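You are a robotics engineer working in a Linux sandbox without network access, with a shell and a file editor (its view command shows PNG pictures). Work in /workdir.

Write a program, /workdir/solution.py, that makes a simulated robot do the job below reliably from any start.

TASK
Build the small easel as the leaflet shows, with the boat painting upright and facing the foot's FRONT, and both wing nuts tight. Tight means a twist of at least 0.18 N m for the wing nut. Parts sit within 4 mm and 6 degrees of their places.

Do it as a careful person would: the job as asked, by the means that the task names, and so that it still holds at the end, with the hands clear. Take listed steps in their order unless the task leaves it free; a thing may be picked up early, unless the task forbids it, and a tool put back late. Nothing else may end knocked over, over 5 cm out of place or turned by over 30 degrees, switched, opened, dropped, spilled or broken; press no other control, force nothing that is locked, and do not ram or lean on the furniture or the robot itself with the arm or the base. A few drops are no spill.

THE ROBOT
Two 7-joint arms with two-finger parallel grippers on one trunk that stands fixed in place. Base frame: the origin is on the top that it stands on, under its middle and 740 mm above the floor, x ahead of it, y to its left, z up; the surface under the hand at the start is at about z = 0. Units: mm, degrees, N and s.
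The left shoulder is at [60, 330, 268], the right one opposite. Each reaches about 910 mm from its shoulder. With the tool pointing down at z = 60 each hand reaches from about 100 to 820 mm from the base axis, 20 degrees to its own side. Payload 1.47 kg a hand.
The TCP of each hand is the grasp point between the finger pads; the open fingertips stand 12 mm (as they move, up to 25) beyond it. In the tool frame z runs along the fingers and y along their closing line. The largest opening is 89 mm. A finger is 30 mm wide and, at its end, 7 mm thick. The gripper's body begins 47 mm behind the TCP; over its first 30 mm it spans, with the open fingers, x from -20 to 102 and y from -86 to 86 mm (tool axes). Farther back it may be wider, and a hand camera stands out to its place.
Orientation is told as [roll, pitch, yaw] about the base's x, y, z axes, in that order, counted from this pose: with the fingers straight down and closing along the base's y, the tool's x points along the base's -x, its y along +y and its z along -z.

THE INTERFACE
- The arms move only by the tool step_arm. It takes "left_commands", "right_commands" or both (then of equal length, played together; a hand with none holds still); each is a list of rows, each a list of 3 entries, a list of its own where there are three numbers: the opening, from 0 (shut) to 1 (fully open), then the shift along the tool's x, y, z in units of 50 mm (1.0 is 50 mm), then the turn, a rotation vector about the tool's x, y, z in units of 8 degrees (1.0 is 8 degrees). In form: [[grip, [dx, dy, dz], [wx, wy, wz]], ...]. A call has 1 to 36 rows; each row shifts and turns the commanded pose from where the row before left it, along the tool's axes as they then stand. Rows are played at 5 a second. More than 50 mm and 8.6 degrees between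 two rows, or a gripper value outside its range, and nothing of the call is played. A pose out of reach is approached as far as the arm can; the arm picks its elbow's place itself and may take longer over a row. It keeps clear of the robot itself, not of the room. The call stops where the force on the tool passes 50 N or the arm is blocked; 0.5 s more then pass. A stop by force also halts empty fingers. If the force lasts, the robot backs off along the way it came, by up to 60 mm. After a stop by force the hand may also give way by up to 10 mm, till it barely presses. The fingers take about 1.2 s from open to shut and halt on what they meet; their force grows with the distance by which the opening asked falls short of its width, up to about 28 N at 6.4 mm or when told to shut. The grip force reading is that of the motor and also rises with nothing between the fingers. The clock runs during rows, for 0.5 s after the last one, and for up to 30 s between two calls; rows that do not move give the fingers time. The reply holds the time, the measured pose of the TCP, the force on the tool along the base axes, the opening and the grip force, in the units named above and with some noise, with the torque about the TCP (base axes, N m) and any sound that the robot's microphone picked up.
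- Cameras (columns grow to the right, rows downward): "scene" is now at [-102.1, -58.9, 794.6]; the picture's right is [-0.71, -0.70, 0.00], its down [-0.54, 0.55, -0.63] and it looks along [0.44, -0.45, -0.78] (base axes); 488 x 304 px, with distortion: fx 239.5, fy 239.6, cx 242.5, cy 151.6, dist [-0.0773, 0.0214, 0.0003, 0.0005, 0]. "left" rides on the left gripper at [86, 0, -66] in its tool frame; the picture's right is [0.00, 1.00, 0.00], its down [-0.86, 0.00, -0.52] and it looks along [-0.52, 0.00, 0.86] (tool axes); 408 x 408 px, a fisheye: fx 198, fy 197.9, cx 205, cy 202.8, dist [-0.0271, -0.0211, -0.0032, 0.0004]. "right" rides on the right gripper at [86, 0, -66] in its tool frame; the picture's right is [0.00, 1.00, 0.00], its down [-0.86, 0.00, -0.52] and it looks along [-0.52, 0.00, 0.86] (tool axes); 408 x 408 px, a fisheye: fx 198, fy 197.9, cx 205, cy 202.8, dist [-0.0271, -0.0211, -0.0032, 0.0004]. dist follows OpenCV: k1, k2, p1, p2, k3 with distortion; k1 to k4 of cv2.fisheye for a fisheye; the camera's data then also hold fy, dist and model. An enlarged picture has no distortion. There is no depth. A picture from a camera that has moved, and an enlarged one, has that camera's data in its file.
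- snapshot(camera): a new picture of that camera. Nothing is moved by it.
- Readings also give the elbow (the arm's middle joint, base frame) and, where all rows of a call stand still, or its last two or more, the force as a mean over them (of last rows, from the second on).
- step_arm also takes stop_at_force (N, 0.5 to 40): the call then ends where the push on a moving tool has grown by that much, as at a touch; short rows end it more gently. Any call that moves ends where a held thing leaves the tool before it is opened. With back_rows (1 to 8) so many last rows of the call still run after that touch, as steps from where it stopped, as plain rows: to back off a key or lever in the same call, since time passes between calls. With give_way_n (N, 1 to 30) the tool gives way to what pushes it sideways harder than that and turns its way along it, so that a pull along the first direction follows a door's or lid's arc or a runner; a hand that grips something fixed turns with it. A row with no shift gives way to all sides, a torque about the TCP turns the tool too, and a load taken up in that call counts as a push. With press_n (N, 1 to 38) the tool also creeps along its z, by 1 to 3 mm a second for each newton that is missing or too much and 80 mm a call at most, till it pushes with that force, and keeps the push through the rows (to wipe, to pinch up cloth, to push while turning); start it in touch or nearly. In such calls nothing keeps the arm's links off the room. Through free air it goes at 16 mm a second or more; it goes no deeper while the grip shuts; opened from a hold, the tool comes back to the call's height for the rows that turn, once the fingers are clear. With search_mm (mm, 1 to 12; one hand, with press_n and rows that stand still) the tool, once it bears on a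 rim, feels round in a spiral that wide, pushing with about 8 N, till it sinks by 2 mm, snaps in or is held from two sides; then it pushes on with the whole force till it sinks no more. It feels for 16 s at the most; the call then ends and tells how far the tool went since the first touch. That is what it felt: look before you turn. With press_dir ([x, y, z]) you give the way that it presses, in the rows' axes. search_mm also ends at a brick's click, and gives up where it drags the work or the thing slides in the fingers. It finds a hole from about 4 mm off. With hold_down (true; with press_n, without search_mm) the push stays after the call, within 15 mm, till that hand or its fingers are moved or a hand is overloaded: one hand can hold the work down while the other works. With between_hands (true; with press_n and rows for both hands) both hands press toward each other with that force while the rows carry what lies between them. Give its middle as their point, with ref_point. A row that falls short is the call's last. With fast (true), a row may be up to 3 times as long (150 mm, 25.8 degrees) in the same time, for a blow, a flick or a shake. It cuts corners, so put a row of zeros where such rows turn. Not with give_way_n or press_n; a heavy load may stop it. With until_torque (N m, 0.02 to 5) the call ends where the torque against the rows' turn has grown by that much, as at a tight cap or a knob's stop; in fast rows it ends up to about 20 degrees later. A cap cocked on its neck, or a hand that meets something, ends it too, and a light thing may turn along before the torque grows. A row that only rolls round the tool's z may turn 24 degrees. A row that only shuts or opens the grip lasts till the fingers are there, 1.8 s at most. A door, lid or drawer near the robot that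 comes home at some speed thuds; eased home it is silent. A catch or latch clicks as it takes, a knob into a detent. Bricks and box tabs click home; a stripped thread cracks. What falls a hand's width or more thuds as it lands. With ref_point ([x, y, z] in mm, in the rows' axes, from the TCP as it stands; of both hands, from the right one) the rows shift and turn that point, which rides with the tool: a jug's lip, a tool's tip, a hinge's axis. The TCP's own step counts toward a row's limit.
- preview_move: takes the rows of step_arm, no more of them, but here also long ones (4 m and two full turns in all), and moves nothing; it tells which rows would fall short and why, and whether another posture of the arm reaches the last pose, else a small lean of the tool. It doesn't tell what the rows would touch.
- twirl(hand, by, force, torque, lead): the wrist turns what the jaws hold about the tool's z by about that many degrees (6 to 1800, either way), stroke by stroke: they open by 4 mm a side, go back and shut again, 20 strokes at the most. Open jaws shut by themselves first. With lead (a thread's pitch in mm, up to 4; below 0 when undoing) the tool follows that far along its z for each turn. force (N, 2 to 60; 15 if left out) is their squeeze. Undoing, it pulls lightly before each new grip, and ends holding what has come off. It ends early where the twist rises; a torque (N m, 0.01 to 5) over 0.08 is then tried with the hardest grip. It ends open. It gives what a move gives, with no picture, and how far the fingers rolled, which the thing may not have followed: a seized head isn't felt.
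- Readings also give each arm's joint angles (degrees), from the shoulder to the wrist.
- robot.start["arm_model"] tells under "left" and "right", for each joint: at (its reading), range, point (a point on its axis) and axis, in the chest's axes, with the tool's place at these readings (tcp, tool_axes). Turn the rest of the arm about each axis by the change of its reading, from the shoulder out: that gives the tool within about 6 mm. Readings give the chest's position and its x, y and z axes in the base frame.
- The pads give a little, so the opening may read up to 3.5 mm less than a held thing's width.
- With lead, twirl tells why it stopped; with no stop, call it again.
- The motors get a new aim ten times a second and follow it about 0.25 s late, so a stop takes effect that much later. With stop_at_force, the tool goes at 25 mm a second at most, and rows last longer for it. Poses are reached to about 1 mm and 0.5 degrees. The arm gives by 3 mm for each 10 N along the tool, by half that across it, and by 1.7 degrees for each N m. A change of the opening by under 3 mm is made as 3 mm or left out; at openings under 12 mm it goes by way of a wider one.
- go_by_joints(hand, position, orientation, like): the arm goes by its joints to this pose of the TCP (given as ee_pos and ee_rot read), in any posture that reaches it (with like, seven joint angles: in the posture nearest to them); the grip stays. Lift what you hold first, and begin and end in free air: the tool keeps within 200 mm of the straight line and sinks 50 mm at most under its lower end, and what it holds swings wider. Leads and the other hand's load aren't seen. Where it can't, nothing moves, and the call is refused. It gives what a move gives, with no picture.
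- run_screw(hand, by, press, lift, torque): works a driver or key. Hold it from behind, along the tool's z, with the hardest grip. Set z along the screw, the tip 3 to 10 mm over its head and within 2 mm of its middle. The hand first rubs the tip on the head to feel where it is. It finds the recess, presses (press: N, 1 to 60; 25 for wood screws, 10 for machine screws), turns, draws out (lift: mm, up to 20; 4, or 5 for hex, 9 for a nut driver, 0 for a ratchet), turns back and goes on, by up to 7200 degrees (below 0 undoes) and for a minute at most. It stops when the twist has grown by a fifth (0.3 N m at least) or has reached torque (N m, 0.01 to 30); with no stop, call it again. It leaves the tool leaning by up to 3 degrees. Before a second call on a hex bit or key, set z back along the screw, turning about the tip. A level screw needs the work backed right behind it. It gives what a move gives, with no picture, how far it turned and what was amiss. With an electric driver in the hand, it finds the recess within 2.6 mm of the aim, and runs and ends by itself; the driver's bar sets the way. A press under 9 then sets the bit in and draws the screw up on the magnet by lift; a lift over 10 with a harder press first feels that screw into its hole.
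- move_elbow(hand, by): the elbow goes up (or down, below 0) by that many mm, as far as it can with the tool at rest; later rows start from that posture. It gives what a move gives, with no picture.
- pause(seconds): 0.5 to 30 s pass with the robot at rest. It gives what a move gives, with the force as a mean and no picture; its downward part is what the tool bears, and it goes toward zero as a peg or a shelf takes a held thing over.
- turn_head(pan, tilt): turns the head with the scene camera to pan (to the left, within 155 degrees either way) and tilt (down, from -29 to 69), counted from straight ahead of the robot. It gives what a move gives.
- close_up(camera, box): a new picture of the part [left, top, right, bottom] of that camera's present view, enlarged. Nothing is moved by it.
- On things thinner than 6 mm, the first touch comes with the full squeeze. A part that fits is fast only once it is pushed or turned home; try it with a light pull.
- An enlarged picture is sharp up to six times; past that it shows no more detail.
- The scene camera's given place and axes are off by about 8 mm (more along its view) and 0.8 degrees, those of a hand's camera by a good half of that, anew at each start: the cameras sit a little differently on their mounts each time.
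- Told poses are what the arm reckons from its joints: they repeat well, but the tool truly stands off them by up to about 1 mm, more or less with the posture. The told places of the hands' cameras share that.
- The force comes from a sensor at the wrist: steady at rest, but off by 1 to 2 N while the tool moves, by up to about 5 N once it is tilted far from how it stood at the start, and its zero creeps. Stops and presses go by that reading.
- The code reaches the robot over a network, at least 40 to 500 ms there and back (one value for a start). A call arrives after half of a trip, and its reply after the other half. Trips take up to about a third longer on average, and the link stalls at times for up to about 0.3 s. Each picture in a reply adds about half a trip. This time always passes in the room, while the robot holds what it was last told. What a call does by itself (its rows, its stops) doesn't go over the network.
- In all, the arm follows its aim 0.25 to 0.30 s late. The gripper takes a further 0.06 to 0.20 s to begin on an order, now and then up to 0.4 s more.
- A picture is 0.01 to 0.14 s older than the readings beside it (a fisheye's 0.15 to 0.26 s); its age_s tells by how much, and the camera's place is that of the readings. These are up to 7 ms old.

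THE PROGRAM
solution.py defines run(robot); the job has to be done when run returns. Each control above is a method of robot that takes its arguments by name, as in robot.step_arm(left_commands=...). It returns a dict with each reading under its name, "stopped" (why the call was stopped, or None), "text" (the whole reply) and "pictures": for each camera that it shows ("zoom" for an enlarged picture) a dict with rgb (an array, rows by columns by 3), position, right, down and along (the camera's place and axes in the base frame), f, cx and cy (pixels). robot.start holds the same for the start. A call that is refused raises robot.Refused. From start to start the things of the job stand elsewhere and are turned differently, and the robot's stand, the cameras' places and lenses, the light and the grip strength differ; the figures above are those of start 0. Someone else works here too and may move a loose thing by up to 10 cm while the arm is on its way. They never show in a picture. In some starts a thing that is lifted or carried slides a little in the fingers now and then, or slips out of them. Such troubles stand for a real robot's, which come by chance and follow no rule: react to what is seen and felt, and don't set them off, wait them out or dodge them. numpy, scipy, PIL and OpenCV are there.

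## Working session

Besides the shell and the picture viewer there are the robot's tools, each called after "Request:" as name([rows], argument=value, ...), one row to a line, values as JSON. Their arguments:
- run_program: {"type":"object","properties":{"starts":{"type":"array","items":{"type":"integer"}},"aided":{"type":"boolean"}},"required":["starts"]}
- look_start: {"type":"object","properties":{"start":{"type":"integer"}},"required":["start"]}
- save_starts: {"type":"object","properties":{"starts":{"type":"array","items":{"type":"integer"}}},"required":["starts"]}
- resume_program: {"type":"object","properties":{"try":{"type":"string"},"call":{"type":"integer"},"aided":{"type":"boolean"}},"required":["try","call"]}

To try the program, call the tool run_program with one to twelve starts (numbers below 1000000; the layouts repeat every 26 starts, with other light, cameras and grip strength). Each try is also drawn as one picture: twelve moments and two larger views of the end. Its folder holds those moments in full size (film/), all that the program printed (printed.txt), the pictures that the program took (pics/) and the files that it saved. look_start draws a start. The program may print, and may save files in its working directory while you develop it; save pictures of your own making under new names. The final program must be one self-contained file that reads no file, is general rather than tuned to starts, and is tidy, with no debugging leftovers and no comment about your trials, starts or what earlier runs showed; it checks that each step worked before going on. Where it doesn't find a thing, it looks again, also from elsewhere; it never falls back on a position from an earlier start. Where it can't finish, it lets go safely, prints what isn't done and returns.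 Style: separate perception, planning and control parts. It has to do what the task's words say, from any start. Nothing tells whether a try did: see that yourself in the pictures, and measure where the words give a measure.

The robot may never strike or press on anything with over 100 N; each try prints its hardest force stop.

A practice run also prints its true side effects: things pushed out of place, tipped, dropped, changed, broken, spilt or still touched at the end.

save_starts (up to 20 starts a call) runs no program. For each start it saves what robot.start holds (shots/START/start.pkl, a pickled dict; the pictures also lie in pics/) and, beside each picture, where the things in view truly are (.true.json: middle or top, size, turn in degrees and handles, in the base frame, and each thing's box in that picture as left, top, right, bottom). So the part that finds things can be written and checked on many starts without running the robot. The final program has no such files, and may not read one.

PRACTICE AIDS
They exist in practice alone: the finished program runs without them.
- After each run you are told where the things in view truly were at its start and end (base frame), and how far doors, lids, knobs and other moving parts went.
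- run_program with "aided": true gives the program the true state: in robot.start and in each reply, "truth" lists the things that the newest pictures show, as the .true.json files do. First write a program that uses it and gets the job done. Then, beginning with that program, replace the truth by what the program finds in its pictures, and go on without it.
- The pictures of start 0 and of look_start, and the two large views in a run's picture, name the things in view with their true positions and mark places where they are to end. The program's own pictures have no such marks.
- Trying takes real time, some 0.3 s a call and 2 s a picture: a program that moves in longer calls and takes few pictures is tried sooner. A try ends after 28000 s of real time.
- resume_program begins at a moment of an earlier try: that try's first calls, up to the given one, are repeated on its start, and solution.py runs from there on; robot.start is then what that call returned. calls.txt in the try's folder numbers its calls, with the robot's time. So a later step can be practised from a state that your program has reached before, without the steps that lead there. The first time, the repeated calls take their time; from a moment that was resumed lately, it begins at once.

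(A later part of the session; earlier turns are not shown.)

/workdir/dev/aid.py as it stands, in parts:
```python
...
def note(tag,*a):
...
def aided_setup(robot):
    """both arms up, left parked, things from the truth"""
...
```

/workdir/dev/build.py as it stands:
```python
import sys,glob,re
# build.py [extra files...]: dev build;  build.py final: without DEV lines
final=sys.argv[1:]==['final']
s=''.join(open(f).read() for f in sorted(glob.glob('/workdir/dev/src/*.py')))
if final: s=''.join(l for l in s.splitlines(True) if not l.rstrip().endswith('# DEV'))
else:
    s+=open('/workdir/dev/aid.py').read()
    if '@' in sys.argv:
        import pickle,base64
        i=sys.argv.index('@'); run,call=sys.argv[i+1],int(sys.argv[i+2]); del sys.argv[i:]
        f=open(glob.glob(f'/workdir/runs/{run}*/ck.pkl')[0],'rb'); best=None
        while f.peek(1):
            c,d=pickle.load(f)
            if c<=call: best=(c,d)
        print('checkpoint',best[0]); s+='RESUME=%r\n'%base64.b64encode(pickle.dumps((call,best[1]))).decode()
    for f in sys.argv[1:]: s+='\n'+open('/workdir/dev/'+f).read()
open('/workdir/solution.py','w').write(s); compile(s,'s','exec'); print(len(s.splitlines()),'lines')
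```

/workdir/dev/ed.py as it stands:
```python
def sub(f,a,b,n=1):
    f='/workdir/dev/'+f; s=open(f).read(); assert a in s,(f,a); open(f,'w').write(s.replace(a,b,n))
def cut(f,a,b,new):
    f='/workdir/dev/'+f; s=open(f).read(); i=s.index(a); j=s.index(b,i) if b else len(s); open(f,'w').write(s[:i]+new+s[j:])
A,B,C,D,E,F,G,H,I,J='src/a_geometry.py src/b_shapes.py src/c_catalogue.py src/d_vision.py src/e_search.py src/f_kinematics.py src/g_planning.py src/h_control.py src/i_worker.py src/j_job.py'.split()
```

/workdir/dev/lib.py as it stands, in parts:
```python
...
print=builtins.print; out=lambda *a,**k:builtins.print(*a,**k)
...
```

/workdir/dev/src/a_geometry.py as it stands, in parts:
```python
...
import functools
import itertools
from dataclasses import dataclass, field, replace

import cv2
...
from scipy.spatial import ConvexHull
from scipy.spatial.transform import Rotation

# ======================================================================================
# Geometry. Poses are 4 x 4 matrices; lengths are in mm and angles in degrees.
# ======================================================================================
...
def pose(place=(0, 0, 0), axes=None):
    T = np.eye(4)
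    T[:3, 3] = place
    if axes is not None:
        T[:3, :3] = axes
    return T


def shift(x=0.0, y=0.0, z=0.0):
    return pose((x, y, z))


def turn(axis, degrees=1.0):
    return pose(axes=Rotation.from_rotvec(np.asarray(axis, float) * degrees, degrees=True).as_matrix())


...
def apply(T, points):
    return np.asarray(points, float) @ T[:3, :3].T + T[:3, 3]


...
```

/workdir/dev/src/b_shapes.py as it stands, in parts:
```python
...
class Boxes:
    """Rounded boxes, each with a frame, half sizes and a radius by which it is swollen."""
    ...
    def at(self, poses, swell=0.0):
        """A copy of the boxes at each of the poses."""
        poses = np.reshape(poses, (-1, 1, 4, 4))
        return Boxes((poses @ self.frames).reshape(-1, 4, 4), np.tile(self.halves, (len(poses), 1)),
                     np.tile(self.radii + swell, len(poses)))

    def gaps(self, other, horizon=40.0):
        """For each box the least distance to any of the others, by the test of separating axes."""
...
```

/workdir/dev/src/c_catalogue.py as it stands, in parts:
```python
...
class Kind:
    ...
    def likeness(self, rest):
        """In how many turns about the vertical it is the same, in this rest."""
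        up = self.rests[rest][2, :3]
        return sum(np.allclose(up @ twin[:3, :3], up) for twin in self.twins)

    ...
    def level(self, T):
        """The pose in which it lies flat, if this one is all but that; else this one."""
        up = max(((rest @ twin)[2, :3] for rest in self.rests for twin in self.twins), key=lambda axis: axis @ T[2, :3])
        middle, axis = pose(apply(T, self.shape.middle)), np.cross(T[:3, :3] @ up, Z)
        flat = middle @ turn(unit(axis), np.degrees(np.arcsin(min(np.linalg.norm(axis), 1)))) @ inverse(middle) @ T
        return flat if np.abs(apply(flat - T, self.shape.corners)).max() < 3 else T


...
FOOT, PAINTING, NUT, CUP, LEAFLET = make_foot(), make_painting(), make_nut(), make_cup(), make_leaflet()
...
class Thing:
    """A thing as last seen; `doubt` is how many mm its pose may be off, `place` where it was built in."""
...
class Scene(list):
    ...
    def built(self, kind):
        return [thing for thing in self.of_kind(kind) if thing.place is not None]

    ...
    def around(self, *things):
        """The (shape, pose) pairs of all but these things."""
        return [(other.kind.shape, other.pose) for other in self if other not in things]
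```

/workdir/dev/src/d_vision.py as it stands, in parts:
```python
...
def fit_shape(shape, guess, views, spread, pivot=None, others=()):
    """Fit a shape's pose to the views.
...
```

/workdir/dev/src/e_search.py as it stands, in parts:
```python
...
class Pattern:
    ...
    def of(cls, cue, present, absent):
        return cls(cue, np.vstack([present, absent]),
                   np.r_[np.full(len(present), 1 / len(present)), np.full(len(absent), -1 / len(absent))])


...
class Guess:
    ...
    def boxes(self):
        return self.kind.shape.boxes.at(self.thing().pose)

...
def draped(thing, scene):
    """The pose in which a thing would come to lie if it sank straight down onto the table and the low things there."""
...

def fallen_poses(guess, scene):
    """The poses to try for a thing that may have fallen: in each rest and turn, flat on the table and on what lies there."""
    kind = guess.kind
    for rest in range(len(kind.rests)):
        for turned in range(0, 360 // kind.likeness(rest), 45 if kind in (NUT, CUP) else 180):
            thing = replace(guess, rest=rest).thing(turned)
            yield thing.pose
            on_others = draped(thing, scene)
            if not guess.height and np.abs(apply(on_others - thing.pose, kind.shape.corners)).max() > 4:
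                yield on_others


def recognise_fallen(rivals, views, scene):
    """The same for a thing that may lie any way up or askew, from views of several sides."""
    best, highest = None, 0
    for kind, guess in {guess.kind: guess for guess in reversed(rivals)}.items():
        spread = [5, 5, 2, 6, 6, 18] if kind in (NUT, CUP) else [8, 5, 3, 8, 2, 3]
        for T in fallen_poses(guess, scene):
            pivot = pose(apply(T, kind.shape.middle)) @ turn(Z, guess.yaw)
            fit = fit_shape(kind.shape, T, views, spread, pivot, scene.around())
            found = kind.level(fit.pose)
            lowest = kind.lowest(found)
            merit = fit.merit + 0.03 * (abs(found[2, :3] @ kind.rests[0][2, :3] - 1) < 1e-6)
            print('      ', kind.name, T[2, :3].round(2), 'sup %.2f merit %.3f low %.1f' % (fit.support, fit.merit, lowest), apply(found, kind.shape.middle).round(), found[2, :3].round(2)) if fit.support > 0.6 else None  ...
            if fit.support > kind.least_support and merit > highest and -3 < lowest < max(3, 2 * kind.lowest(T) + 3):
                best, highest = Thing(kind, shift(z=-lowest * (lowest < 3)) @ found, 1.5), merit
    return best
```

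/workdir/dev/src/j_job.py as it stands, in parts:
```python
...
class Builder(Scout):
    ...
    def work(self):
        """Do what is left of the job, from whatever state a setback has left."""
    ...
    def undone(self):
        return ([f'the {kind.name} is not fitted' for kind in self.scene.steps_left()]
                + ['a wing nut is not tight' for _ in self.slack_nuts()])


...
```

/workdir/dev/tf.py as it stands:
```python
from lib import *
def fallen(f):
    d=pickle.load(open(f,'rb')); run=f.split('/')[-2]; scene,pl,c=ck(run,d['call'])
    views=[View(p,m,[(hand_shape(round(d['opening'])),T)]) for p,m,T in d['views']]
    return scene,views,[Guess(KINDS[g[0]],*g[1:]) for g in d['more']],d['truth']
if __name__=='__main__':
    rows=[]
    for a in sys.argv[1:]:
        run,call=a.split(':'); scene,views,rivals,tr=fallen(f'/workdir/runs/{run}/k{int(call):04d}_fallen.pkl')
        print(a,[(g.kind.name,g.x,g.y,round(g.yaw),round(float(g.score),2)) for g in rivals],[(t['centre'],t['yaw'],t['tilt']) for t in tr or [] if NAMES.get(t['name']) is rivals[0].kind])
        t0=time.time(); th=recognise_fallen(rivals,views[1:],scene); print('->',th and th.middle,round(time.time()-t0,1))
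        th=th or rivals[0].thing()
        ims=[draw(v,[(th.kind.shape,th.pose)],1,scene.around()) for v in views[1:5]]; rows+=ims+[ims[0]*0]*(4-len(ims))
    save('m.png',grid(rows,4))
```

View /workdir/dev/m.png

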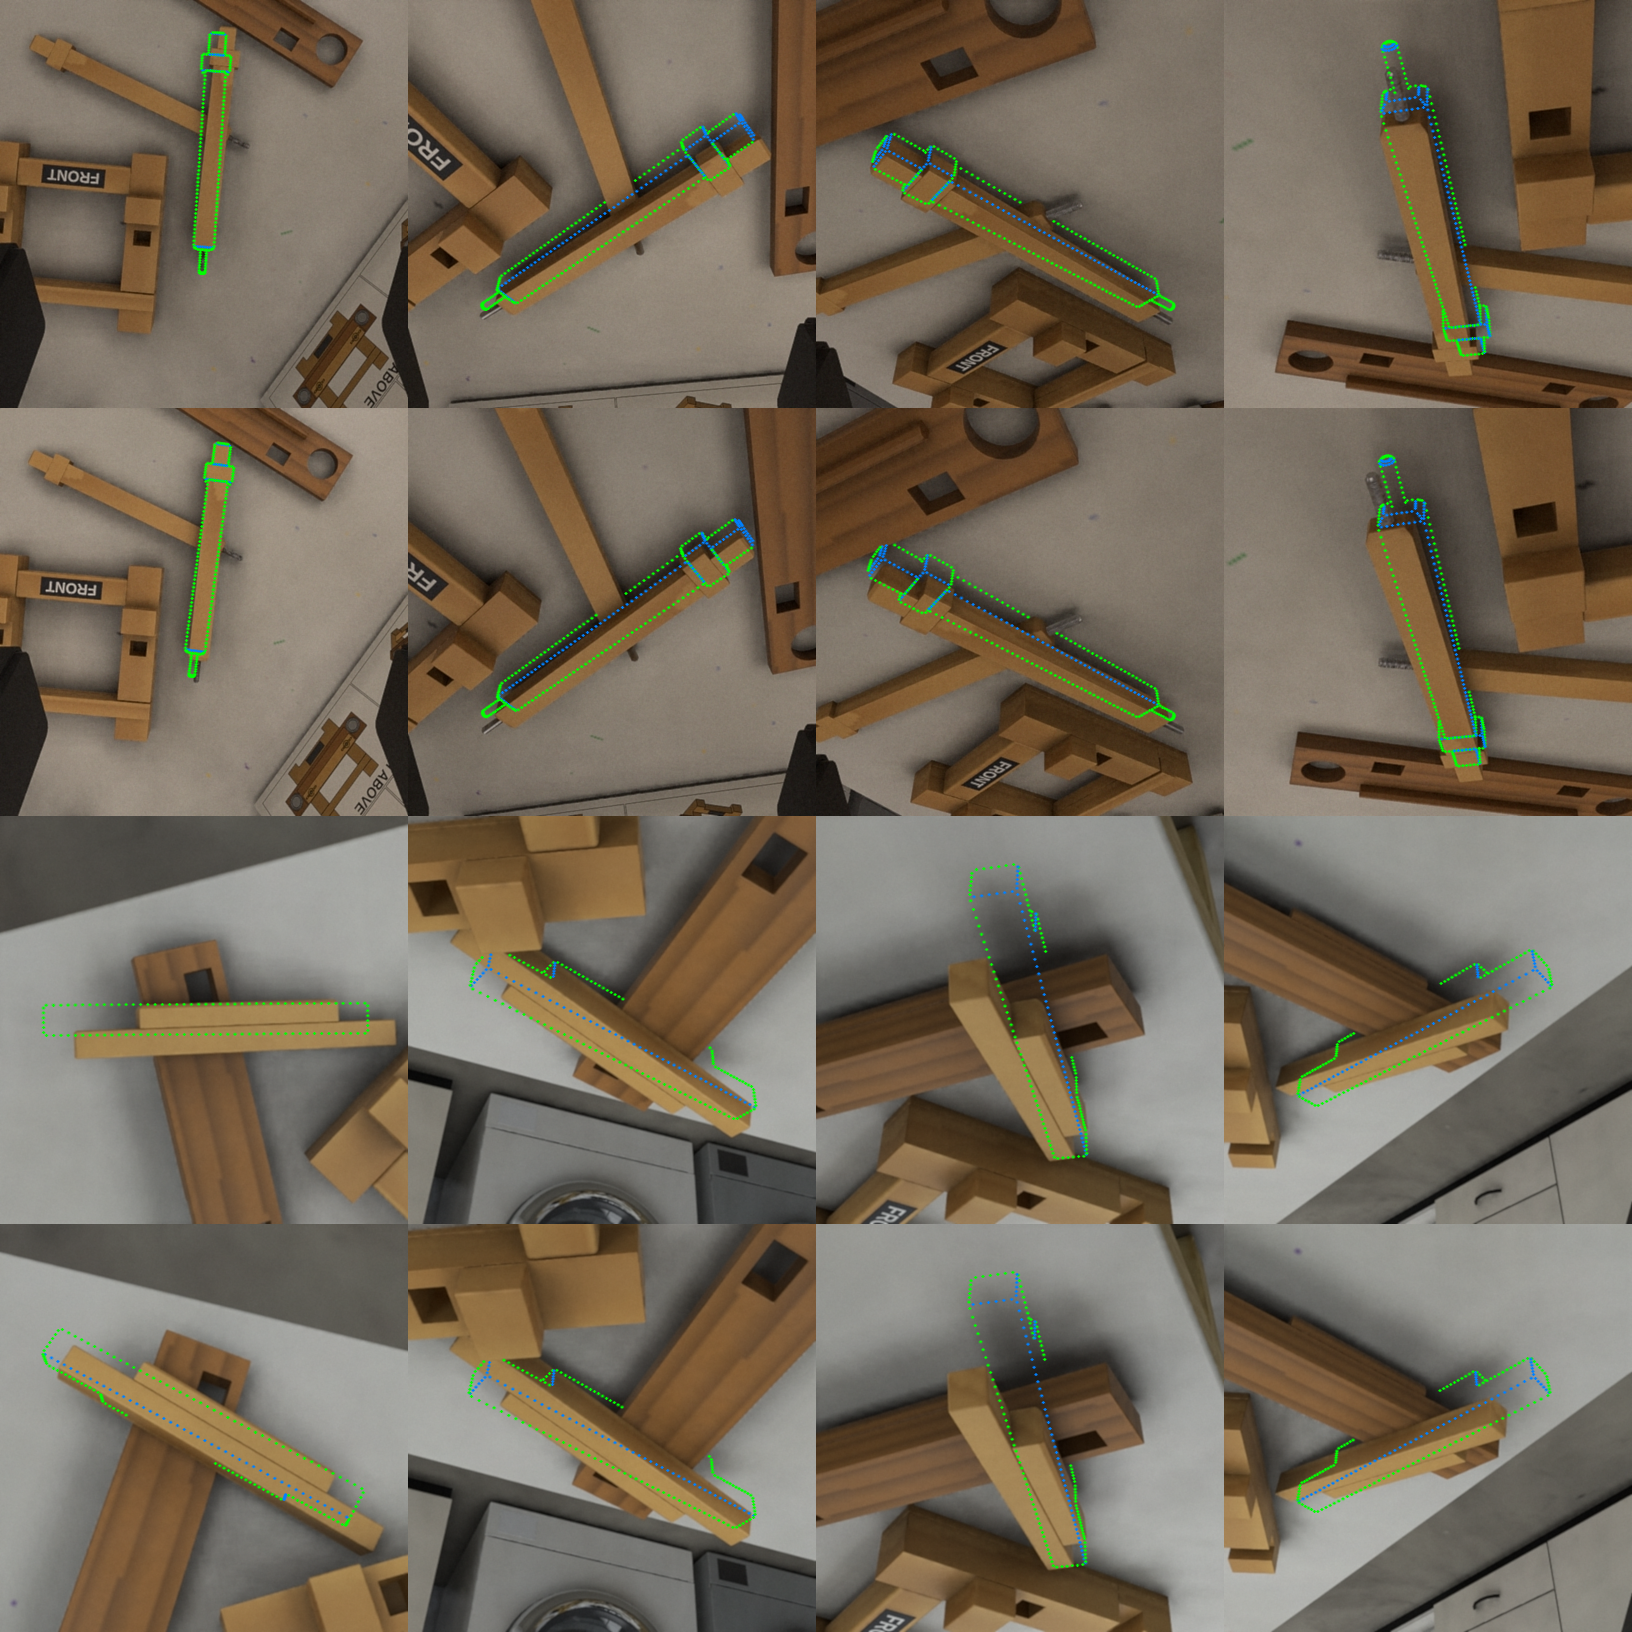

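```bash
cd /workdir/dev; python - <<'E'
from ed import *
cut(E,"def fallen_poses(guess, scene):",None,'''def fallen_poses(guess, scene):
    """The poses to try for a thing that may have fallen: in each rest and turn, flat on the table and on what lies there."""
    kind = guess.kind
    step, offsets = (45, [0]) if kind in (NUT, CUP) else (180, [0, -15, 15, -30, 30])
    for rest, offset in itertools.product(range(len(kind.rests)), offsets):
        for turned in range(0, 360 // kind.likeness(rest), step):
            thing = replace(guess, rest=rest).thing(turned)
            thing.pose = pose(apply(turn(Z, guess.yaw), offset * X)) @ thing.pose
            on_others = draped(thing, scene)
            if np.abs(apply(on_others - thing.pose, kind.shape.corners)).max() > 4:
                yield on_others
            if abs(offset) < 20:
                yield thing.pose


def recognise_fallen(rivals, views, scene):
    """The same for a thing that may lie any way up or askew, from views of several sides."""
    others = sum((thing.kind.shape.boxes.at(thing.pose) for thing in scene), Boxes.of([]))
    best, highest = None, 0
    for kind, guess in {guess.kind: guess for guess in reversed(rivals)}.items():
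        def fitted(T):
            spread = [5, 5, 2, 6, 6, 18] if kind in (NUT, CUP) else [8, 5, 3, 8, 2, 3]
            return fit_shape(kind.shape, T, views, spread, pose(apply(T, kind.shape.middle)) @ turn(Z, guess.yaw), scene.around())

        fits = sorted(map(fitted, fallen_poses(guess, scene)), key=lambda fit: -fit.merit)[:5]
        for fit in fits + [fitted(fit.pose) for fit in fits]:
            found = kind.level(fit.pose)
            lowest = kind.lowest(found)
            rests_on_something = -3 < lowest < 3 or (lowest > 0 and kind.shape.boxes.at(found).gaps(others).min() < 3)
            merit = fit.merit + 0.03 * (abs(found[2, :3] @ kind.rests[0][2, :3] - 1) < 1e-6)
            print('      ', kind.name, 'sup %.2f merit %.3f low %.1f' % (fit.support, fit.merit, lowest), apply(found, kind.shape.middle).round(), found[2, :3].round(2)) if fit.support > 0.6 else None  # DEV
            if fit.support > kind.least_support and merit > highest and rests_on_something:
                best, highest = Thing(kind, shift(z=-lowest * (lowest < 3)) @ found, 1.5), merit
    return best
''')
E
python tf.py 056_start0:500 056_start0:524 056_start1:247 056_start1:323 056_start0:558 056_start0:654 056_start0:344 056_start0:1466 056_start1:345 | cut -c1-250 | awk '/^       /{n++; if(n>3) next} /^056/{n=0} {print}'
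```

```text
056_start0:500 [('upright', np.float64(363.0), np.float64(-628.0), 116, 0.44), ('upright', np.float64(324.0), np.float64(-544.0), 112, 0.44), ('upright', np.float64(339.0), np.float64(-580.0), 292, 0.42)] [([452.0, -644.0, 7.0], 94.0, 90), ([361.0, -
       upright sup 0.89 merit 0.591 low 13.7 [ 360. -632.   21.] [ 0. -1. -0.]
       upright sup 0.93 merit 0.639 low 13.8 [ 360. -632.   21.] [ 0. -1. -0.]
       upright sup 0.93 merit 0.644 low 13.8 [ 361. -632.   21.] [ 0. -1. -0.]
-> [ 360.56 -631.97   20.79] 8.3
056_start0:524 [('upright', np.float64(363.0), np.float64(-634.0), 112, 0.72), ('upright', np.float64(324.0), np.float64(-544.0), 112, 0.44)] [([452.0, -644.0, 7.0], 94.0, 90), ([361.0, -631.0, 21.0], 23.0, 90)]
       upright sup 0.83 merit 0.550 low 13.0 [ 360. -632.   20.] [ 0. -1. -0.]
       upright sup 0.81 merit 0.521 low 13.3 [ 361. -632.   20.] [ 0. -1. -0.]
       upright sup 0.71 merit 0.459 low 11.3 [ 361. -632.   21.] [ 0.01 -1.   -0.03]
-> [ 360.65 -631.83   20.72] 7.8
056_start1:247 [('back rail', np.float64(492.0), np.float64(5.0), 120, 0.36)] [([497.0, -11.0, 26.0], -58.0, 88)]
       back rail sup 0.69 merit 0.525 low -0.3 [497. -12.  26.] [-0.21  0.98  0.04]
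       back rail sup 0.66 merit 0.508 low -0.3 [497. -12.  26.] [-0.21  0.98  0.05]
-> None 6.2
056_start1:323 [('back rail', np.float64(492.0), np.float64(5.0), 120, 0.38)] [([497.0, -11.0, 26.0], -58.0, 88)]
       back rail sup 0.75 merit 0.471 low -0.3 [497. -12.  26.] [-0.21  0.98  0.03]
       back rail sup 0.72 merit 0.477 low -0.3 [497. -12.  26.] [-0.21  0.98  0.04]
-> [497.03 -11.75  26.05] 6.3
056_start0:558 [('upright', np.float64(363.0), np.float64(-634.0), 112, 0.71), ('upright', np.float64(324.0), np.float64(-544.0), 112, 0.44)] [([452.0, -644.0, 7.0], 94.0, 90), ([361.0, -631.0, 21.0], 23.0, 90)]
       upright sup 0.86 merit 0.594 low 13.0 [ 360. -632.   20.] [ 0. -1. -0.]
       upright sup 0.84 merit 0.562 low 13.2 [ 360. -632.   20.] [ 0. -1. -0.]
       upright sup 0.84 merit 0.557 low 13.1 [ 360. -632.   20.] [ 0. -1. -0.]
-> [ 360.62 -631.93   20.54] 7.9
056_start0:654 [('upright', np.float64(339.0), np.float64(-529.0), 80, 0.45), ('upright', np.float64(327.0), np.float64(-598.0), 260, 0.45), ('upright', np.float64(336.0), np.float64(-547.0), 80, 0.45), ('upright', np.float64(333.0), np.float64(-565.
       upright sup 0.86 merit 0.629 low 0.0 [ 337. -537.   30.] [-0.97  0.13 -0.21]
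       upright sup 0.86 merit 0.627 low 0.0 [ 337. -537.   30.] [-0.97  0.14 -0.21]
       upright sup 0.86 merit 0.628 low 0.0 [ 337. -537.   30.] [-0.97  0.13 -0.21]
-> [ 336.97 -537.11   29.59] 8.2
056_start0:344 [('back rail', np.float64(243.0), np.float64(-139.0), 173, 0.69)] [([242.0, -143.0, 8.0], 174.0, 90)]
       back rail sup 0.79 merit 0.554 low -0.1 [ 242. -144.    8.] [ 0.  1. -0.]
       back rail sup 0.79 merit 0.553 low -0.1 [ 242. -144.    8.] [ 0.  1. -0.]
       back rail sup 0.78 merit 0.555 low -0.1 [ 242. -144.    8.] [ 0.  1. -0.]
-> [ 241.68 -143.68    8.  ] 6.2
056_start0:1466 [('dipper cup', np.float64(399.0), np.float64(-184.0), 0, 0.85)] [([401.0, -175.0, 17.0], 37.0, 79), ([219.0, -243.0, 16.0], 154.0, 0)]
       dipper cup sup 0.89 merit 0.516 low -1.2 [ 400. -176.   17.] [0.02 0.98 0.18]
       dipper cup sup 0.75 merit 0.380 low -0.8 [ 400. -176.   18.] [0. 1. 0.]
       dipper cup sup 0.90 merit 0.530 low -1.1 [ 400. -176.   17.] [0.06 0.98 0.19]
-> [ 399.93 -176.38   18.52] 2.3
056_start1:345 [('back rail', np.float64(492.0), np.float64(5.0), 120, 0.38)] [([497.0, -11.0, 26.0], -58.0, 88)]
       back rail sup 0.74 merit 0.535 low -0.2 [497. -12.  26.] [-0.21  0.98  0.04]
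       back rail sup 0.72 merit 0.525 low -0.3 [497. -12.  26.] [-0.21  0.98  0.05]
-> [497.12 -12.14  26.01] 6.8
```

```bash
cd /workdir/dev; python - <<'E'
from ed import *
sub(E,"if fit.support > kind.least_support and merit > highest and rests_on_something:","if fit.support > 0.6 and merit > highest and rests_on_something:")
E
grep -vE "^\s+\[\(|socket|hold#|truth-fit|tighten|stroke|final|^       " ../runs/056_start0/log.txt | cut -c1-190 | tail -32; sed -n '1,1512p' ../runs/056_start0/calls.txt | sed -n '312p;344p;393p;1436p;1512p'
```

```text
[1166] sight#70 wing nut sup 1.00 n 151 [-0.05  0.19 -0.07 -0.   -0.   -0.02]
[1168] closed 4.1 [ 0.7  0.9 -0.3] [-0.05 -0.19 -0.27 -0.19 -0.1  -0.13]
[1186] down [ 0.3  -0.24 -0.31 -0.11  0.18 -0.08] [ 0.7  0.6 -0.2] [-0.11  0.16 -0.02] True
[1269] sight#74 wing nut sup 0.43 n 148 [-0.05  0.65  0.01  0.    0.    5.76]
[1269] confirm False 0.0 0.0
[1292] plan wing nut 0.0 0.93 26 [ 30.  17.   0. 119.   0.  44.  35.] [-17.  -2.   0. 107.   0.  75. -82.]
[1300] sight#75 wing nut sup 0.95 n 291 [-0.23  0.8  -0.02 -0.01  0.   -0.08]
[1306] sight#76 wing nut sup 1.00 n 153 [ 0.2  -0.29 -0.    0.01  0.01 -0.34]
[1308] closed 4.1 [ 0.7  1.1 -0.3] [-0.54 -0.48 -0.16 -0.    0.12 -0.57]
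[1321] SLID#78 wing nut sup 1.00 n 65 [-1.05 -0.32  1.1  -0.06 -0.37  0.19]
[1326] down [ 0.49  0.1  -0.34  0.06 -0.07 -0.14] [0.1 0.9 0.1] [-0.24  0.19 -0.02] True
[1327] SLID#79 wing nut sup 1.00 n 67 [-0.01 -0.07  0.36 -0.01  0.5   0.11]
[1413] sight#80 wing nut sup 0.95 n 285 [ 1.2   0.85 -0.05 -0.01 -0.    1.77]
[1413] confirm True 1.47 1.77
[1413] plan dipper cup 1.0 1.44 59 [ 54.   7.   0. 130.   6.  72.   8.] [ -3.  23.   0. 105. -30.  67. -51.]
[1421] sight#81 dipper cup sup 0.89 n 266 [-0.2   1.13  0.15 -0.01  0.01  0.15]
[1427] sight#82 dipper cup sup 0.97 n 156 [ 0.08 -0.61  0.02 -0.02  0.03  0.78]
[1429] closed 36.6 [-0.2  1.6 -1.5] [ 0.95 -0.24 -0.81  0.5  -0.14  0.88]
[1432] DROP dipper cup [ 345. -107.   94.]
   truth [([401.0, -175.0, 17.0], 37.0, 79), ([219.0, -243.0, 16.0], 154.0, 0)]
Setback: the dipper cup is not between the fingers.
[1436] SETBACK the dipper cup is not between the fingers None [ 406.1 -142.7  125.6] 0.0
[1466] fallen dipper cup 0.85 3 (array([ 400., -176.,   19.]), array([0.02, 0.98, 0.18]))
[1488] plan dipper cup 1.0 2.0 59 [ 27. -16.   0. 156.   2.  70.   2.] [ -4.  31.   0.  93. -22.  78. -39.]
[1496] sight#83 dipper cup sup 0.78 n 241 [ 0.49  0.22  0.24 -0.01  0.03 -0.56]
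[1502] sight#84 dipper cup sup 0.95 n 150 [-0.35 -0.05 -0.17 -0.02  0.02 -0.55]
[1504] closed 36.6 [-0.3  2.2 -1.6] [-0.05  0.01 -0.23 -0.25  0.16 -0.61]
[1506] DROP dipper cup [ 260. -245.   71.]
   truth [([401.0, -175.0, 17.0], 37.0, 79), ([233.0, -294.0, 17.0], 154.0, 79)]
Setback: the dipper cup is not between the fingers.
[1510] SETBACK the dipper cup is not between the fingers None [ 312.7 -245.3  110.3] 0.0
Not done: the dipper cup is not fitted; the dipper cup is not fitted.
312 450.6 s snapshot
344 494.0 s close_up
393 587.0 s close_up
1436 2300.1 s snapshot
1512 2418.3 s step_arm
```

```bash
cd /workdir/dev; python - <<'E'
from ed import *
sub(A,"import itertools\n","import itertools\nimport warnings\n")
sub(A,"from scipy.spatial.transform import Rotation\n","from scipy.spatial.transform import Rotation\n\nwarnings.filterwarnings('ignore', 'Gimbal lock')    # any of the angles that give the same orientation will do\n")
E
cat > x4.py <<'E'
def run(robot):
    b=aided_setup(robot); b.tight=b.scene.built(NUT); b.overviews=[1]
    for _ in range(4):
        try: b.work(); break
        except Setback as e: print(f'Setback: {e}'); note('SETBACK',e,b.arm.readings['stopped'])
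    print('Not done',b.undone())
E
python build.py x4.py @ 056_start0 1510
```

```text
checkpoint 1510
2745 lines
```

Request:
resume_program(try="056_start0", call=1510, aided=true)

```text
start 0: the program ran to its end; ended at 2688 s after 174 calls; force stops 0; side effects: none; picture: runs/057_start0/film.png
truly, at the start (base frame, mm): easel foot middle [441.0, -492.0, 22.0], turned 25.0 degrees; notched back rail middle [219.0, -142.0, 13.0], turned -179.0 degrees; easel upright middle [452.0, -644.0, 7.0], turned 94.0 degrees; dipper cup middle [225.0, -65.0, 16.0], turned 47.0 degrees; easel upright middle [368.0, -701.0, 7.0], turned 92.0 degrees; dipper cup middle [219.0, -243.0, 16.0], turned 154.0 degrees; easel ledge middle [424.0, -778.0, 11.0], turned -3.0 degrees; small boat painting middle [331.0, -249.0, 68.0], turned 95.0 degrees; canvas clamp middle [512.0, -327.0, 11.0], turned -177.0 degrees; head rail middle [493.0, -247.0, 6.0], turned 176.0 degrees; wing nut middle [590.0, -140.0, 9.0], turned 97.0 degrees; wing nut middle [497.0, -73.0, 11.0], turned 175.0 degrees; canvas holder middle [331.0, -249.0, 15.0], turned 95.0 degrees; leaflet middle [78.0, -636.0, 133.0], turned 84.0 degrees
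truly, at the end (base frame, mm): easel foot middle [444.0, -491.0, 22.0], turned 24.0 degrees; notched back rail middle [421.0, -440.0, 17.0], turned 24.0 degrees; easel upright middle [510.0, -467.0, 125.0], turned -158.0 degrees; dipper cup middle [350.0, -555.0, 58.0], turned -176.0 degrees; easel upright middle [382.0, -523.0, 125.0], turned 23.0 degrees; dipper cup middle [556.0, -463.0, 58.0], turned -139.0 degrees; easel ledge middle [451.0, -507.0, 55.0], turned 24.0 degrees; small boat painting middle [453.0, -511.0, 116.0], turned 24.0 degrees; canvas clamp middle [449.0, -503.0, 179.0], turned 24.0 degrees; head rail middle [445.0, -495.0, 227.0], turned -156.0 degrees; wing nut middle [382.0, -523.0, 243.0], turned 34.0 degrees; wing nut middle [510.0, -467.0, 243.0], turned -152.0 degrees; leaflet middle [79.0, -636.0, 133.0], turned 83.0 degrees
[1684] Not done []
```

```bash
cd /workdir/dev; OMP_NUM_THREADS=1 timeout 560 python ts.py | cut -c1-260; python build.py
```

```text
   0 n14 missing []  leafl 3.2/1.0 23s 
  27 n14 missing []  leafl 4.1/1.0 wing  2.0/20.5 24s 
  54 n14 missing []  25s 
  81 n14 missing []  leafl 5.8/0.0 24s 
 108 n14 missing []  leafl 4.5/1.0 25s 
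  31 n14 missing []  leafl 7.3/1.0 25s 
  58 n14 missing []  leafl 4.2/0.0 25s 
  85 n14 missing []  leafl 2.8/0.0 25s 
   8 n14 missing []  leafl 5.1/0.0 uprig 3.0/0.4 25s 
 113 n14 missing []  26s 
  36 n14 missing []  leafl 4.5/0.0 24s 
  63 n20 missing []  leafl 5.0/0.0 26s    recognise [('upright', 0, 0.64)] -> none;false look [ 636. -970.    0.];   recognise [('upright', 0, 0.39)] -> none;false look [ 831. -466.    0.];   recognise [('holder', 0, 0.4), ('holder', 0, 0.37), ('holder', 0, 0.
  90 n14 missing []  leafl 4.5/0.0 24s 
 117 n14 missing []  leafl 3.6/0.0 ledge 2.8/0.4 23s 
2737 lines
```

Request:
run_program(starts=[149,150,151,152,153,154,155,157])

```text
start 149: the program ran to its end; ended at 1846 s after 1331 calls; force stops 0; side effects: none; picture: runs/058_start149/film.png
truly, at the start (base frame, mm): easel foot middle [622.0, -222.0, 22.0], turned 145.0 degrees; notched back rail middle [322.0, 132.0, 13.0], turned -141.0 degrees; easel upright middle [710.0, -348.0, 7.0], turned 135.0 degrees; dipper cup middle [438.0, 60.0, 16.0], turned 141.0 degrees; easel upright middle [736.0, -395.0, 7.0], turned 135.0 degrees; dipper cup middle [308.0, -64.0, 16.0], turned -111.0 degrees; easel ledge middle [742.0, -510.0, 11.0], turned -125.0 degrees; small boat painting middle [363.0, -180.0, 68.0], turned 130.0 degrees; canvas clamp middle [513.0, -84.0, 11.0], turned -155.0 degrees; head rail middle [442.0, -39.0, 6.0], turned -135.0 degrees; wing nut middle [410.0, 134.0, 11.0], turned -153.0 degrees; wing nut middle [309.0, 32.0, 11.0], turned -135.0 degrees; leaflet middle [370.0, -561.0, 133.0], turned 132.0 degrees; canvas holder middle [363.0, -180.0, 15.0], turned 130.0 degrees
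truly, at the end (base frame, mm): easel foot middle [623.0, -224.0, 22.0], turned 145.0 degrees; notched back rail middle [591.0, -269.0, 17.0], turned 145.0 degrees; easel upright middle [568.0, -180.0, 125.0], turned -36.0 degrees; dipper cup middle [541.0, -141.0, 58.0], turned 103.0 degrees; easel upright middle [682.0, -259.0, 125.0], turned -37.0 degrees; dipper cup middle [727.0, -270.0, 58.0], turned 127.0 degrees; easel ledge middle [633.0, -209.0, 55.0], turned 145.0 degrees; small boat painting middle [635.0, -206.0, 116.0], turned 145.0 degrees; canvas clamp middle [631.0, -212.0, 179.0], turned 145.0 degrees; head rail middle [626.0, -219.0, 227.0], turned 146.0 degrees; wing nut middle [682.0, -259.0, 243.0], turned -104.0 degrees; wing nut middle [569.0, -180.0, 243.0], turned -106.0 degrees; leaflet middle [370.0, -561.0, 133.0], turned 132.0 degrees
[686] Setback: the arm was stopped on its way: stopped (right hand): the held thing left the tool; the commanded pose is now the measured one.
[824] Setback: out of place: painting.
[913] Setback: out of place: painting.
[993] Setback: out of place: painting.
[1078] Setback: out of place: painting.
[1168] Setback: out of place: painting.
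[1247] Setback: out of place: painting.
[1331] Setback: out of place: painting.
[1331] Not done: the painting is not fitted.

start 150: the program ran to its end; ended at 1122 s after 769 calls; force stops 0; side effects: none; picture: runs/058_start150/film.png
truly, at the start (base frame, mm): easel foot middle [532.0, -280.0, 22.0], turned 127.0 degrees; notched back rail middle [651.0, -132.0, 13.0], turned 120.0 degrees; easel upright middle [714.0, -315.0, 7.0], turned 126.0 degrees; dipper cup middle [225.0, 104.0, 16.0], turned -47.0 degrees; easel upright middle [745.0, -386.0, 7.0], turned 135.0 degrees; dipper cup middle [180.0, 45.0, 16.0], turned -55.0 degrees; easel ledge middle [835.0, -466.0, 11.0], turned 73.0 degrees; small boat painting middle [291.0, -167.0, 68.0], turned 114.0 degrees; canvas clamp middle [503.0, -65.0, 11.0], turned -145.0 degrees; head rail middle [418.0, -18.0, 6.0], turned -146.0 degrees; wing nut middle [432.0, 116.0, 11.0], turned -159.0 degrees; wing nut middle [341.0, 65.0, 11.0], turned -96.0 degrees; leaflet middle [395.0, -522.0, 133.0], turned 143.0 degrees; canvas holder middle [291.0, -167.0, 15.0], turned 114.0 degrees
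truly, at the end (base frame, mm): easel foot middle [533.0, -280.0, 22.0], turned 127.0 degrees; notched back rail middle [489.0, -313.0, 17.0], turned 126.0 degrees; easel upright middle [579.0, -333.0, 125.0], turned -54.0 degrees; dipper cup middle [616.0, -358.0, 58.0], turned -145.0 degrees; easel upright middle [496.0, -221.0, 125.0], turned 125.0 degrees; dipper cup middle [482.0, -177.0, 58.0], turned -27.0 degrees; easel ledge middle [547.0, -269.0, 55.0], turned 127.0 degrees; small boat painting middle [550.0, -267.0, 116.0], turned 126.0 degrees; canvas clamp middle [544.0, -271.0, 179.0], turned 126.0 degrees; head rail middle [537.0, -276.0, 227.0], turned 127.0 degrees; wing nut middle [496.0, -221.0, 243.0], turned -104.0 degrees; wing nut middle [579.0, -333.0, 243.0], turned -125.0 degrees; leaflet middle [395.0, -522.0, 133.0], turned 143.0 degrees
[769] The easel is built, and both wing nuts are tight.

start 151: the program ran to its end; ended at 1481 s after 1070 calls; force stops 0; side effects: none; picture: runs/058_start151/film.png
truly, at the start (base frame, mm): easel foot middle [630.0, -195.0, 22.0], turned -46.0 degrees; notched back rail middle [182.0, -92.0, 13.0], turned -24.0 degrees; easel upright middle [708.0, -336.0, 7.0], turned 144.0 degrees; dipper cup middle [203.0, 13.0, 16.0], turned -52.0 degrees; easel upright middle [725.0, -411.0, 7.0], turned 135.0 degrees; dipper cup middle [332.0, 123.0, 16.0], turned 112.0 degrees; easel ledge middle [818.0, -476.0, 11.0], turned 66.0 degrees; small boat painting middle [368.0, -212.0, 68.0], turned 150.0 degrees; canvas clamp middle [498.0, -81.0, 11.0], turned -138.0 degrees; head rail middle [391.0, -33.0, 6.0], turned -127.0 degrees; wing nut middle [421.0, 101.0, 11.0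], turned -149.0 degrees; wing nut middle [316.0, 26.0, 11.0], turned -104.0 degrees; canvas holder middle [368.0, -212.0, 15.0], turned 150.0 degrees; leaflet middle [509.0, -557.0, 133.0], turned 138.0 degrees
truly, at the end (base frame, mm): easel foot middle [629.0, -196.0, 22.0], turned -46.0 degrees; notched back rail middle [669.0, -158.0, 17.0], turned -46.0 degrees; easel upright middle [577.0, -149.0, 125.0], turned -46.0 degrees; dipper cup middle [203.0, 13.0, 16.0], turned -52.0 degrees; easel upright middle [673.0, -250.0, 125.0], turned -46.0 degrees; dipper cup middle [332.0, 123.0, 16.0], turned 112.0 degrees; easel ledge middle [746.0, -431.0, 11.0], turned 51.0 degrees; small boat painting middle [368.0, -212.0, 68.0], turned 150.0 degrees; canvas clamp middle [176.0, 126.0, 11.0], turned 40.0 degrees; head rail middle [391.0, -33.0, 6.0], turned -127.0 degrees; wing nut middle [421.0, 101.0, 11.0], turned -149.0 degrees; wing nut middle [316.0, 26.0, 11.0], turned -104.0 degrees; canvas holder middle [368.0, -212.0, 15.0], turned 150.0 degrees
[322] Setback: the arm was stopped on its way: stopped (right hand): the held thing left the tool; the commanded pose is now the measured one.
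[428] Setback: no loose ledge is in sight.
[553] Setback: no loose ledge is in sight.
[653] Setback: no loose ledge is in sight.
[769] Setback: no loose ledge is in sight.
[873] Setback: no loose ledge is in sight.
[974] Setback: no loose ledge is in sight.
[1070] Setback: no loose ledge is in sight.
[1070] Not done: the ledge is not fitted; the painting is not fitted; the canvas clamp is not fitted; the head rail is not fitted; the wing nut is not fitted; the wing nut is not fitted; the dipper cup is not fitted; the dipper cup is not fitted.

start 152: the program ran to its end; ended at 1548 s after 821 calls; force stops 0; side effects: none; picture: runs/058_start152/film.png
truly, at the start (base frame, mm): easel foot middle [615.0, -349.0, 22.0], turned 55.0 degrees; notched back rail middle [640.0, -43.0, 13.0], turned 136.0 degrees; easel upright middle [755.0, -400.0, 7.0], turned 134.0 degrees; dipper cup middle [302.0, -148.0, 16.0], turned 14.0 degrees; easel upright middle [806.0, -447.0, 7.0], turned 128.0 degrees; dipper cup middle [387.0, 64.0, 16.0], turned 94.0 degrees; easel ledge middle [820.0, -600.0, 11.0], turned 24.0 degrees; small boat painting middle [426.0, -244.0, 68.0], turned 133.0 degrees; canvas clamp middle [571.0, -158.0, 11.0], turned -131.0 degrees; head rail middle [313.0, -262.0, 6.0], turned -45.0 degrees; wing nut middle [495.0, 49.0, 11.0], turned -178.0 degrees; wing nut middle [448.0, -75.0, 11.0], turned -144.0 degrees; leaflet middle [422.0, -574.0, 133.0], turned 132.0 degrees; canvas holder middle [426.0, -244.0, 15.0], turned 133.0 degrees
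truly, at the end (base frame, mm): easel foot middle [616.0, -348.0, 22.0], turned 54.0 degrees; notched back rail middle [571.0, -316.0, 17.0], turned 54.0 degrees; easel upright middle [660.0, -294.0, 125.0], turned -127.0 degrees; dipper cup middle [566.0, -453.0, 58.0], turned -51.0 degrees; easel upright middle [579.0, -408.0, 125.0], turned -127.0 degrees; dipper cup middle [699.0, -268.0, 58.0], turned 86.0 degrees; easel ledge middle [630.0, -358.0, 55.0], turned 54.0 degrees; small boat painting middle [633.0, -360.0, 116.0], turned 54.0 degrees; canvas clamp middle [627.0, -356.0, 179.0], turned 54.0 degrees; head rail middle [620.0, -352.0, 227.0], turned -126.0 degrees; wing nut middle [579.0, -407.0, 243.0], turned -135.0 degrees; wing nut middle [660.0, -294.0, 243.0], turned -118.0 degrees; leaflet middle [422.0, -574.0, 133.0], turned 132.0 degrees; canvas holder middle [426.0, -244.0, 15.0], turned 133.0 degrees
[191] Setback: the upright is not between the fingers.
[821] The easel is built, and both wing nuts are tight.

start 153: the program ran to its end; ended at 1393 s after 926 calls; force stops 0; side effects: none; picture: runs/058_start153/film.png
truly, at the start (base frame, mm): easel foot middle [562.0, -285.0, 22.0], turned 126.0 degrees; notched back rail middle [388.0, -52.0, 13.0], turned 76.0 degrees; easel upright middle [629.0, -439.0, 7.0], turned 135.0 degrees; dipper cup middle [346.0, 123.0, 16.0], turned -121.0 degrees; easel upright middle [746.0, -421.0, 7.0], turned 133.0 degrees; dipper cup middle [185.0, -124.0, 16.0], turned -133.0 degrees; easel ledge middle [813.0, -501.0, 11.0], turned -122.0 degrees; small boat painting middle [323.0, -241.0, 68.0], turned 122.0 degrees; canvas clamp middle [603.0, -101.0, 11.0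], turned 138.0 degrees; head rail middle [170.0, 49.0, 6.0], turned 9.0 degrees; wing nut middle [403.0, 89.0, 11.0], turned 178.0 degrees; wing nut middle [307.0, 12.0, 11.0], turned -81.0 degrees; canvas holder middle [323.0, -241.0, 15.0], turned 122.0 degrees; leaflet middle [362.0, -532.0, 133.0], turned 129.0 degrees
truly, at the end (base frame, mm): easel foot middle [564.0, -285.0, 22.0], turned 126.0 degrees; notched back rail middle [519.0, -317.0, 17.0], turned 126.0 degrees; easel upright middle [527.0, -226.0, 125.0], turned 125.0 degrees; dipper cup middle [646.0, -366.0, 58.0], turned 163.0 degrees; easel upright middle [609.0, -339.0, 125.0], turned -56.0 degrees; dipper cup middle [515.0, -181.0, 58.0], turned 172.0 degrees; easel ledge middle [578.0, -275.0, 55.0], turned 126.0 degrees; small boat painting middle [581.0, -272.0, 116.0], turned 126.0 degrees; canvas clamp middle [575.0, -277.0, 179.0], turned 126.0 degrees; head rail middle [568.0, -282.0, 227.0], turned -54.0 degrees; wing nut middle [527.0, -226.0, 243.0], turned 74.0 degrees; wing nut middle [608.0, -339.0, 243.0], turned -122.0 degrees; leaflet middle [362.0, -532.0, 133.0], turned 129.0 degrees
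[155] Setback: the arm has no way to fit the back rail.
[191] Setback: the arm has no way to fit the back rail.
[825] Setback: the arm was stopped on its way: stopped (right hand): the held thing left the tool; the commanded pose is now the measured one.
[926] The easel is built, and both wing nuts are tight.

start 154: the program ran to its end; ended at 1646 s after 925 calls; force stops 0; side effects: none; picture: runs/058_start154/film.png
truly, at the start (base frame, mm): easel foot middle [588.0, -291.0, 22.0], turned 133.0 degrees; notched back rail middle [445.0, 63.0, 13.0], turned -44.0 degrees; easel upright middle [659.0, -440.0, 7.0], turned 142.0 degrees; dipper cup middle [284.0, 44.0, 16.0], turned 63.0 degrees; easel upright middle [695.0, -503.0, 7.0], turned 136.0 degrees; dipper cup middle [155.0, -72.0, 16.0], turned 100.0 degrees; easel ledge middle [795.0, -529.0, 11.0], turned 52.0 degrees; small boat painting middle [366.0, -304.0, 68.0], turned 161.0 degrees; canvas clamp middle [495.0, -161.0, 11.0], turned 46.0 degrees; head rail middle [375.0, -115.0, 6.0], turned -151.0 degrees; wing nut middle [384.0, 42.0, 11.0], turned -146.0 degrees; wing nut middle [291.0, -77.0, 11.0], turned -91.0 degrees; leaflet middle [373.0, -602.0, 133.0], turned 123.0 degrees; canvas holder middle [366.0, -304.0, 15.0], turned 161.0 degrees
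truly, at the end (base frame, mm): easel foot middle [589.0, -289.0, 22.0], turned 132.0 degrees; notched back rail middle [548.0, -326.0, 17.0], turned -48.0 degrees; easel upright middle [547.0, -234.0, 125.0], turned 130.0 degrees; dipper cup middle [529.0, -191.0, 58.0], turned 70.0 degrees; easel upright middle [639.0, -338.0, 125.0], turned -49.0 degrees; dipper cup middle [680.0, -361.0, 58.0], turned -9.0 degrees; easel ledge middle [602.0, -278.0, 55.0], turned 132.0 degrees; small boat painting middle [605.0, -276.0, 116.0], turned 131.0 degrees; canvas clamp middle [600.0, -281.0, 179.0], turned 131.0 degrees; head rail middle [593.0, -286.0, 227.0], turned 132.0 degrees; wing nut middle [639.0, -338.0, 243.0], turned -120.0 degrees; wing nut middle [547.0, -234.0, 243.0], turned -120.0 degrees; leaflet middle [373.0, -602.0, 133.0], turned 123.0 degrees; canvas holder middle [366.0, -304.0, 15.0], turned 161.0 degrees
[440] Setback: the canvas clamp does not sit in the fingers as it should.
[925] The easel is built, and both wing nuts are tight.

start 155: the program ran to its end; ended at 1104 s after 778 calls; force stops 0; side effects: none; picture: runs/058_start155/film.png
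truly, at the start (base frame, mm): easel foot middle [511.0, -196.0, 22.0], turned 130.0 degrees; notched back rail middle [348.0, 20.0, 13.0], turned -141.0 degrees; easel upright middle [556.0, -348.0, 7.0], turned 134.0 degrees; dipper cup middle [148.0, 90.0, 16.0], turned -78.0 degrees; easel upright middle [664.0, -362.0, 7.0], turned 143.0 degrees; dipper cup middle [101.0, -121.0, 16.0], turned -40.0 degrees; easel ledge middle [755.0, -455.0, 11.0], turned -155.0 degrees; small boat painting middle [257.0, -143.0, 68.0], turned 147.0 degrees; canvas clamp middle [421.0, -89.0, 11.0], turned -135.0 degrees; head rail middle [401.0, -17.0, 6.0], turned -136.0 degrees; wing nut middle [306.0, 116.0, 11.0], turned -161.0 degrees; wing nut middle [253.0, 38.0, 11.0], turned -140.0 degrees; leaflet middle [382.0, -549.0, 133.0], turned 143.0 degrees; canvas holder middle [257.0, -143.0, 15.0], turned 147.0 degrees
truly, at the end (base frame, mm): easel foot middle [511.0, -197.0, 22.0], turned 129.0 degrees; notched back rail middle [469.0, -231.0, 17.0], turned 130.0 degrees; easel upright middle [559.0, -247.0, 125.0], turned -52.0 degrees; dipper cup middle [455.0, -96.0, 58.0], turned -54.0 degrees; easel upright middle [471.0, -140.0, 125.0], turned 129.0 degrees; dipper cup middle [599.0, -270.0, 58.0], turned 156.0 degrees; easel ledge middle [525.0, -185.0, 55.0], turned 129.0 degrees; small boat painting middle [527.0, -183.0, 116.0], turned 130.0 degrees; canvas clamp middle [522.0, -188.0, 179.0], turned 129.0 degrees; head rail middle [515.0, -194.0, 227.0], turned 130.0 degrees; wing nut middle [559.0, -247.0, 243.0], turned -118.0 degrees; wing nut middle [471.0, -140.0, 243.0], turned -100.0 degrees; leaflet middle [382.0, -549.0, 133.0], turned 143.0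 degrees
[778] The easel is built, and both wing nuts are tight.

start 157: the program ran to its end; ended at 1411 s after 917 calls; force stops 0; side effects: none; picture: runs/058_start157/film.png
truly, at the start (base frame, mm): easel foot middle [516.0, -183.0, 22.0], turned -104.0 degrees; notched back rail middle [436.0, 148.0, 13.0], turned -39.0 degrees; easel upright middle [612.0, -310.0, 7.0], turned 134.0 degrees; dipper cup middle [122.0, -108.0, 16.0], turned -108.0 degrees; easel upright middle [671.0, -333.0, 7.0], turned 138.0 degrees; dipper cup middle [146.0, 152.0, 16.0], turned 93.0 degrees; easel ledge middle [749.0, -395.0, 11.0], turned -150.0 degrees; small boat painting middle [264.0, -117.0, 68.0], turned 99.0 degrees; canvas clamp middle [446.0, -22.0, 11.0], turned -137.0 degrees; head rail middle [340.0, 43.0, 6.0], turned -122.0 degrees; wing nut middle [263.0, 156.0, 11.0], turned -145.0 degrees; wing nut middle [259.0, 84.0, 9.0], turned -137.0 degrees; leaflet middle [395.0, -489.0, 133.0], turned 136.0 degrees; canvas holder middle [264.0, -117.0, 15.0], turned 99.0 degrees
truly, at the end (base frame, mm): easel foot middle [517.0, -182.0, 22.0], turned -104.0 degrees; notched back rail middle [571.0, -195.0, 17.0], turned -104.0 degrees; easel upright middle [495.0, -248.0, 125.0], turned 74.0 degrees; dipper cup middle [470.0, -287.0, 58.0], turned 127.0 degrees; easel upright middle [530.0, -113.0, 125.0], turned -106.0 degrees; dipper cup middle [525.0, -67.0, 58.0], turned 133.0 degrees; easel ledge middle [500.0, -178.0, 55.0], turned -104.0 degrees; small boat painting middle [497.0, -178.0, 116.0], turned -104.0 degrees; canvas clamp middle [504.0, -179.0, 179.0], turned -104.0 degrees; head rail middle [513.0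, -181.0, 227.0], turned 76.0 degrees; wing nut middle [495.0, -248.0, 243.0], turned -112.0 degrees; wing nut middle [530.0, -113.0, 243.0], turned -95.0 degrees; canvas holder middle [264.0, -117.0, 15.0], turned 99.0 degrees
[135] Setback: the wing nut is not between the fingers.
[433] Setback: the head rail is not between the fingers.
[654] Setback: the arm was stopped on its way: stopped (right hand): the held thing left the tool; the commanded pose is now the measured one.
[917] The easel is built, and both wing nuts are tight.
```

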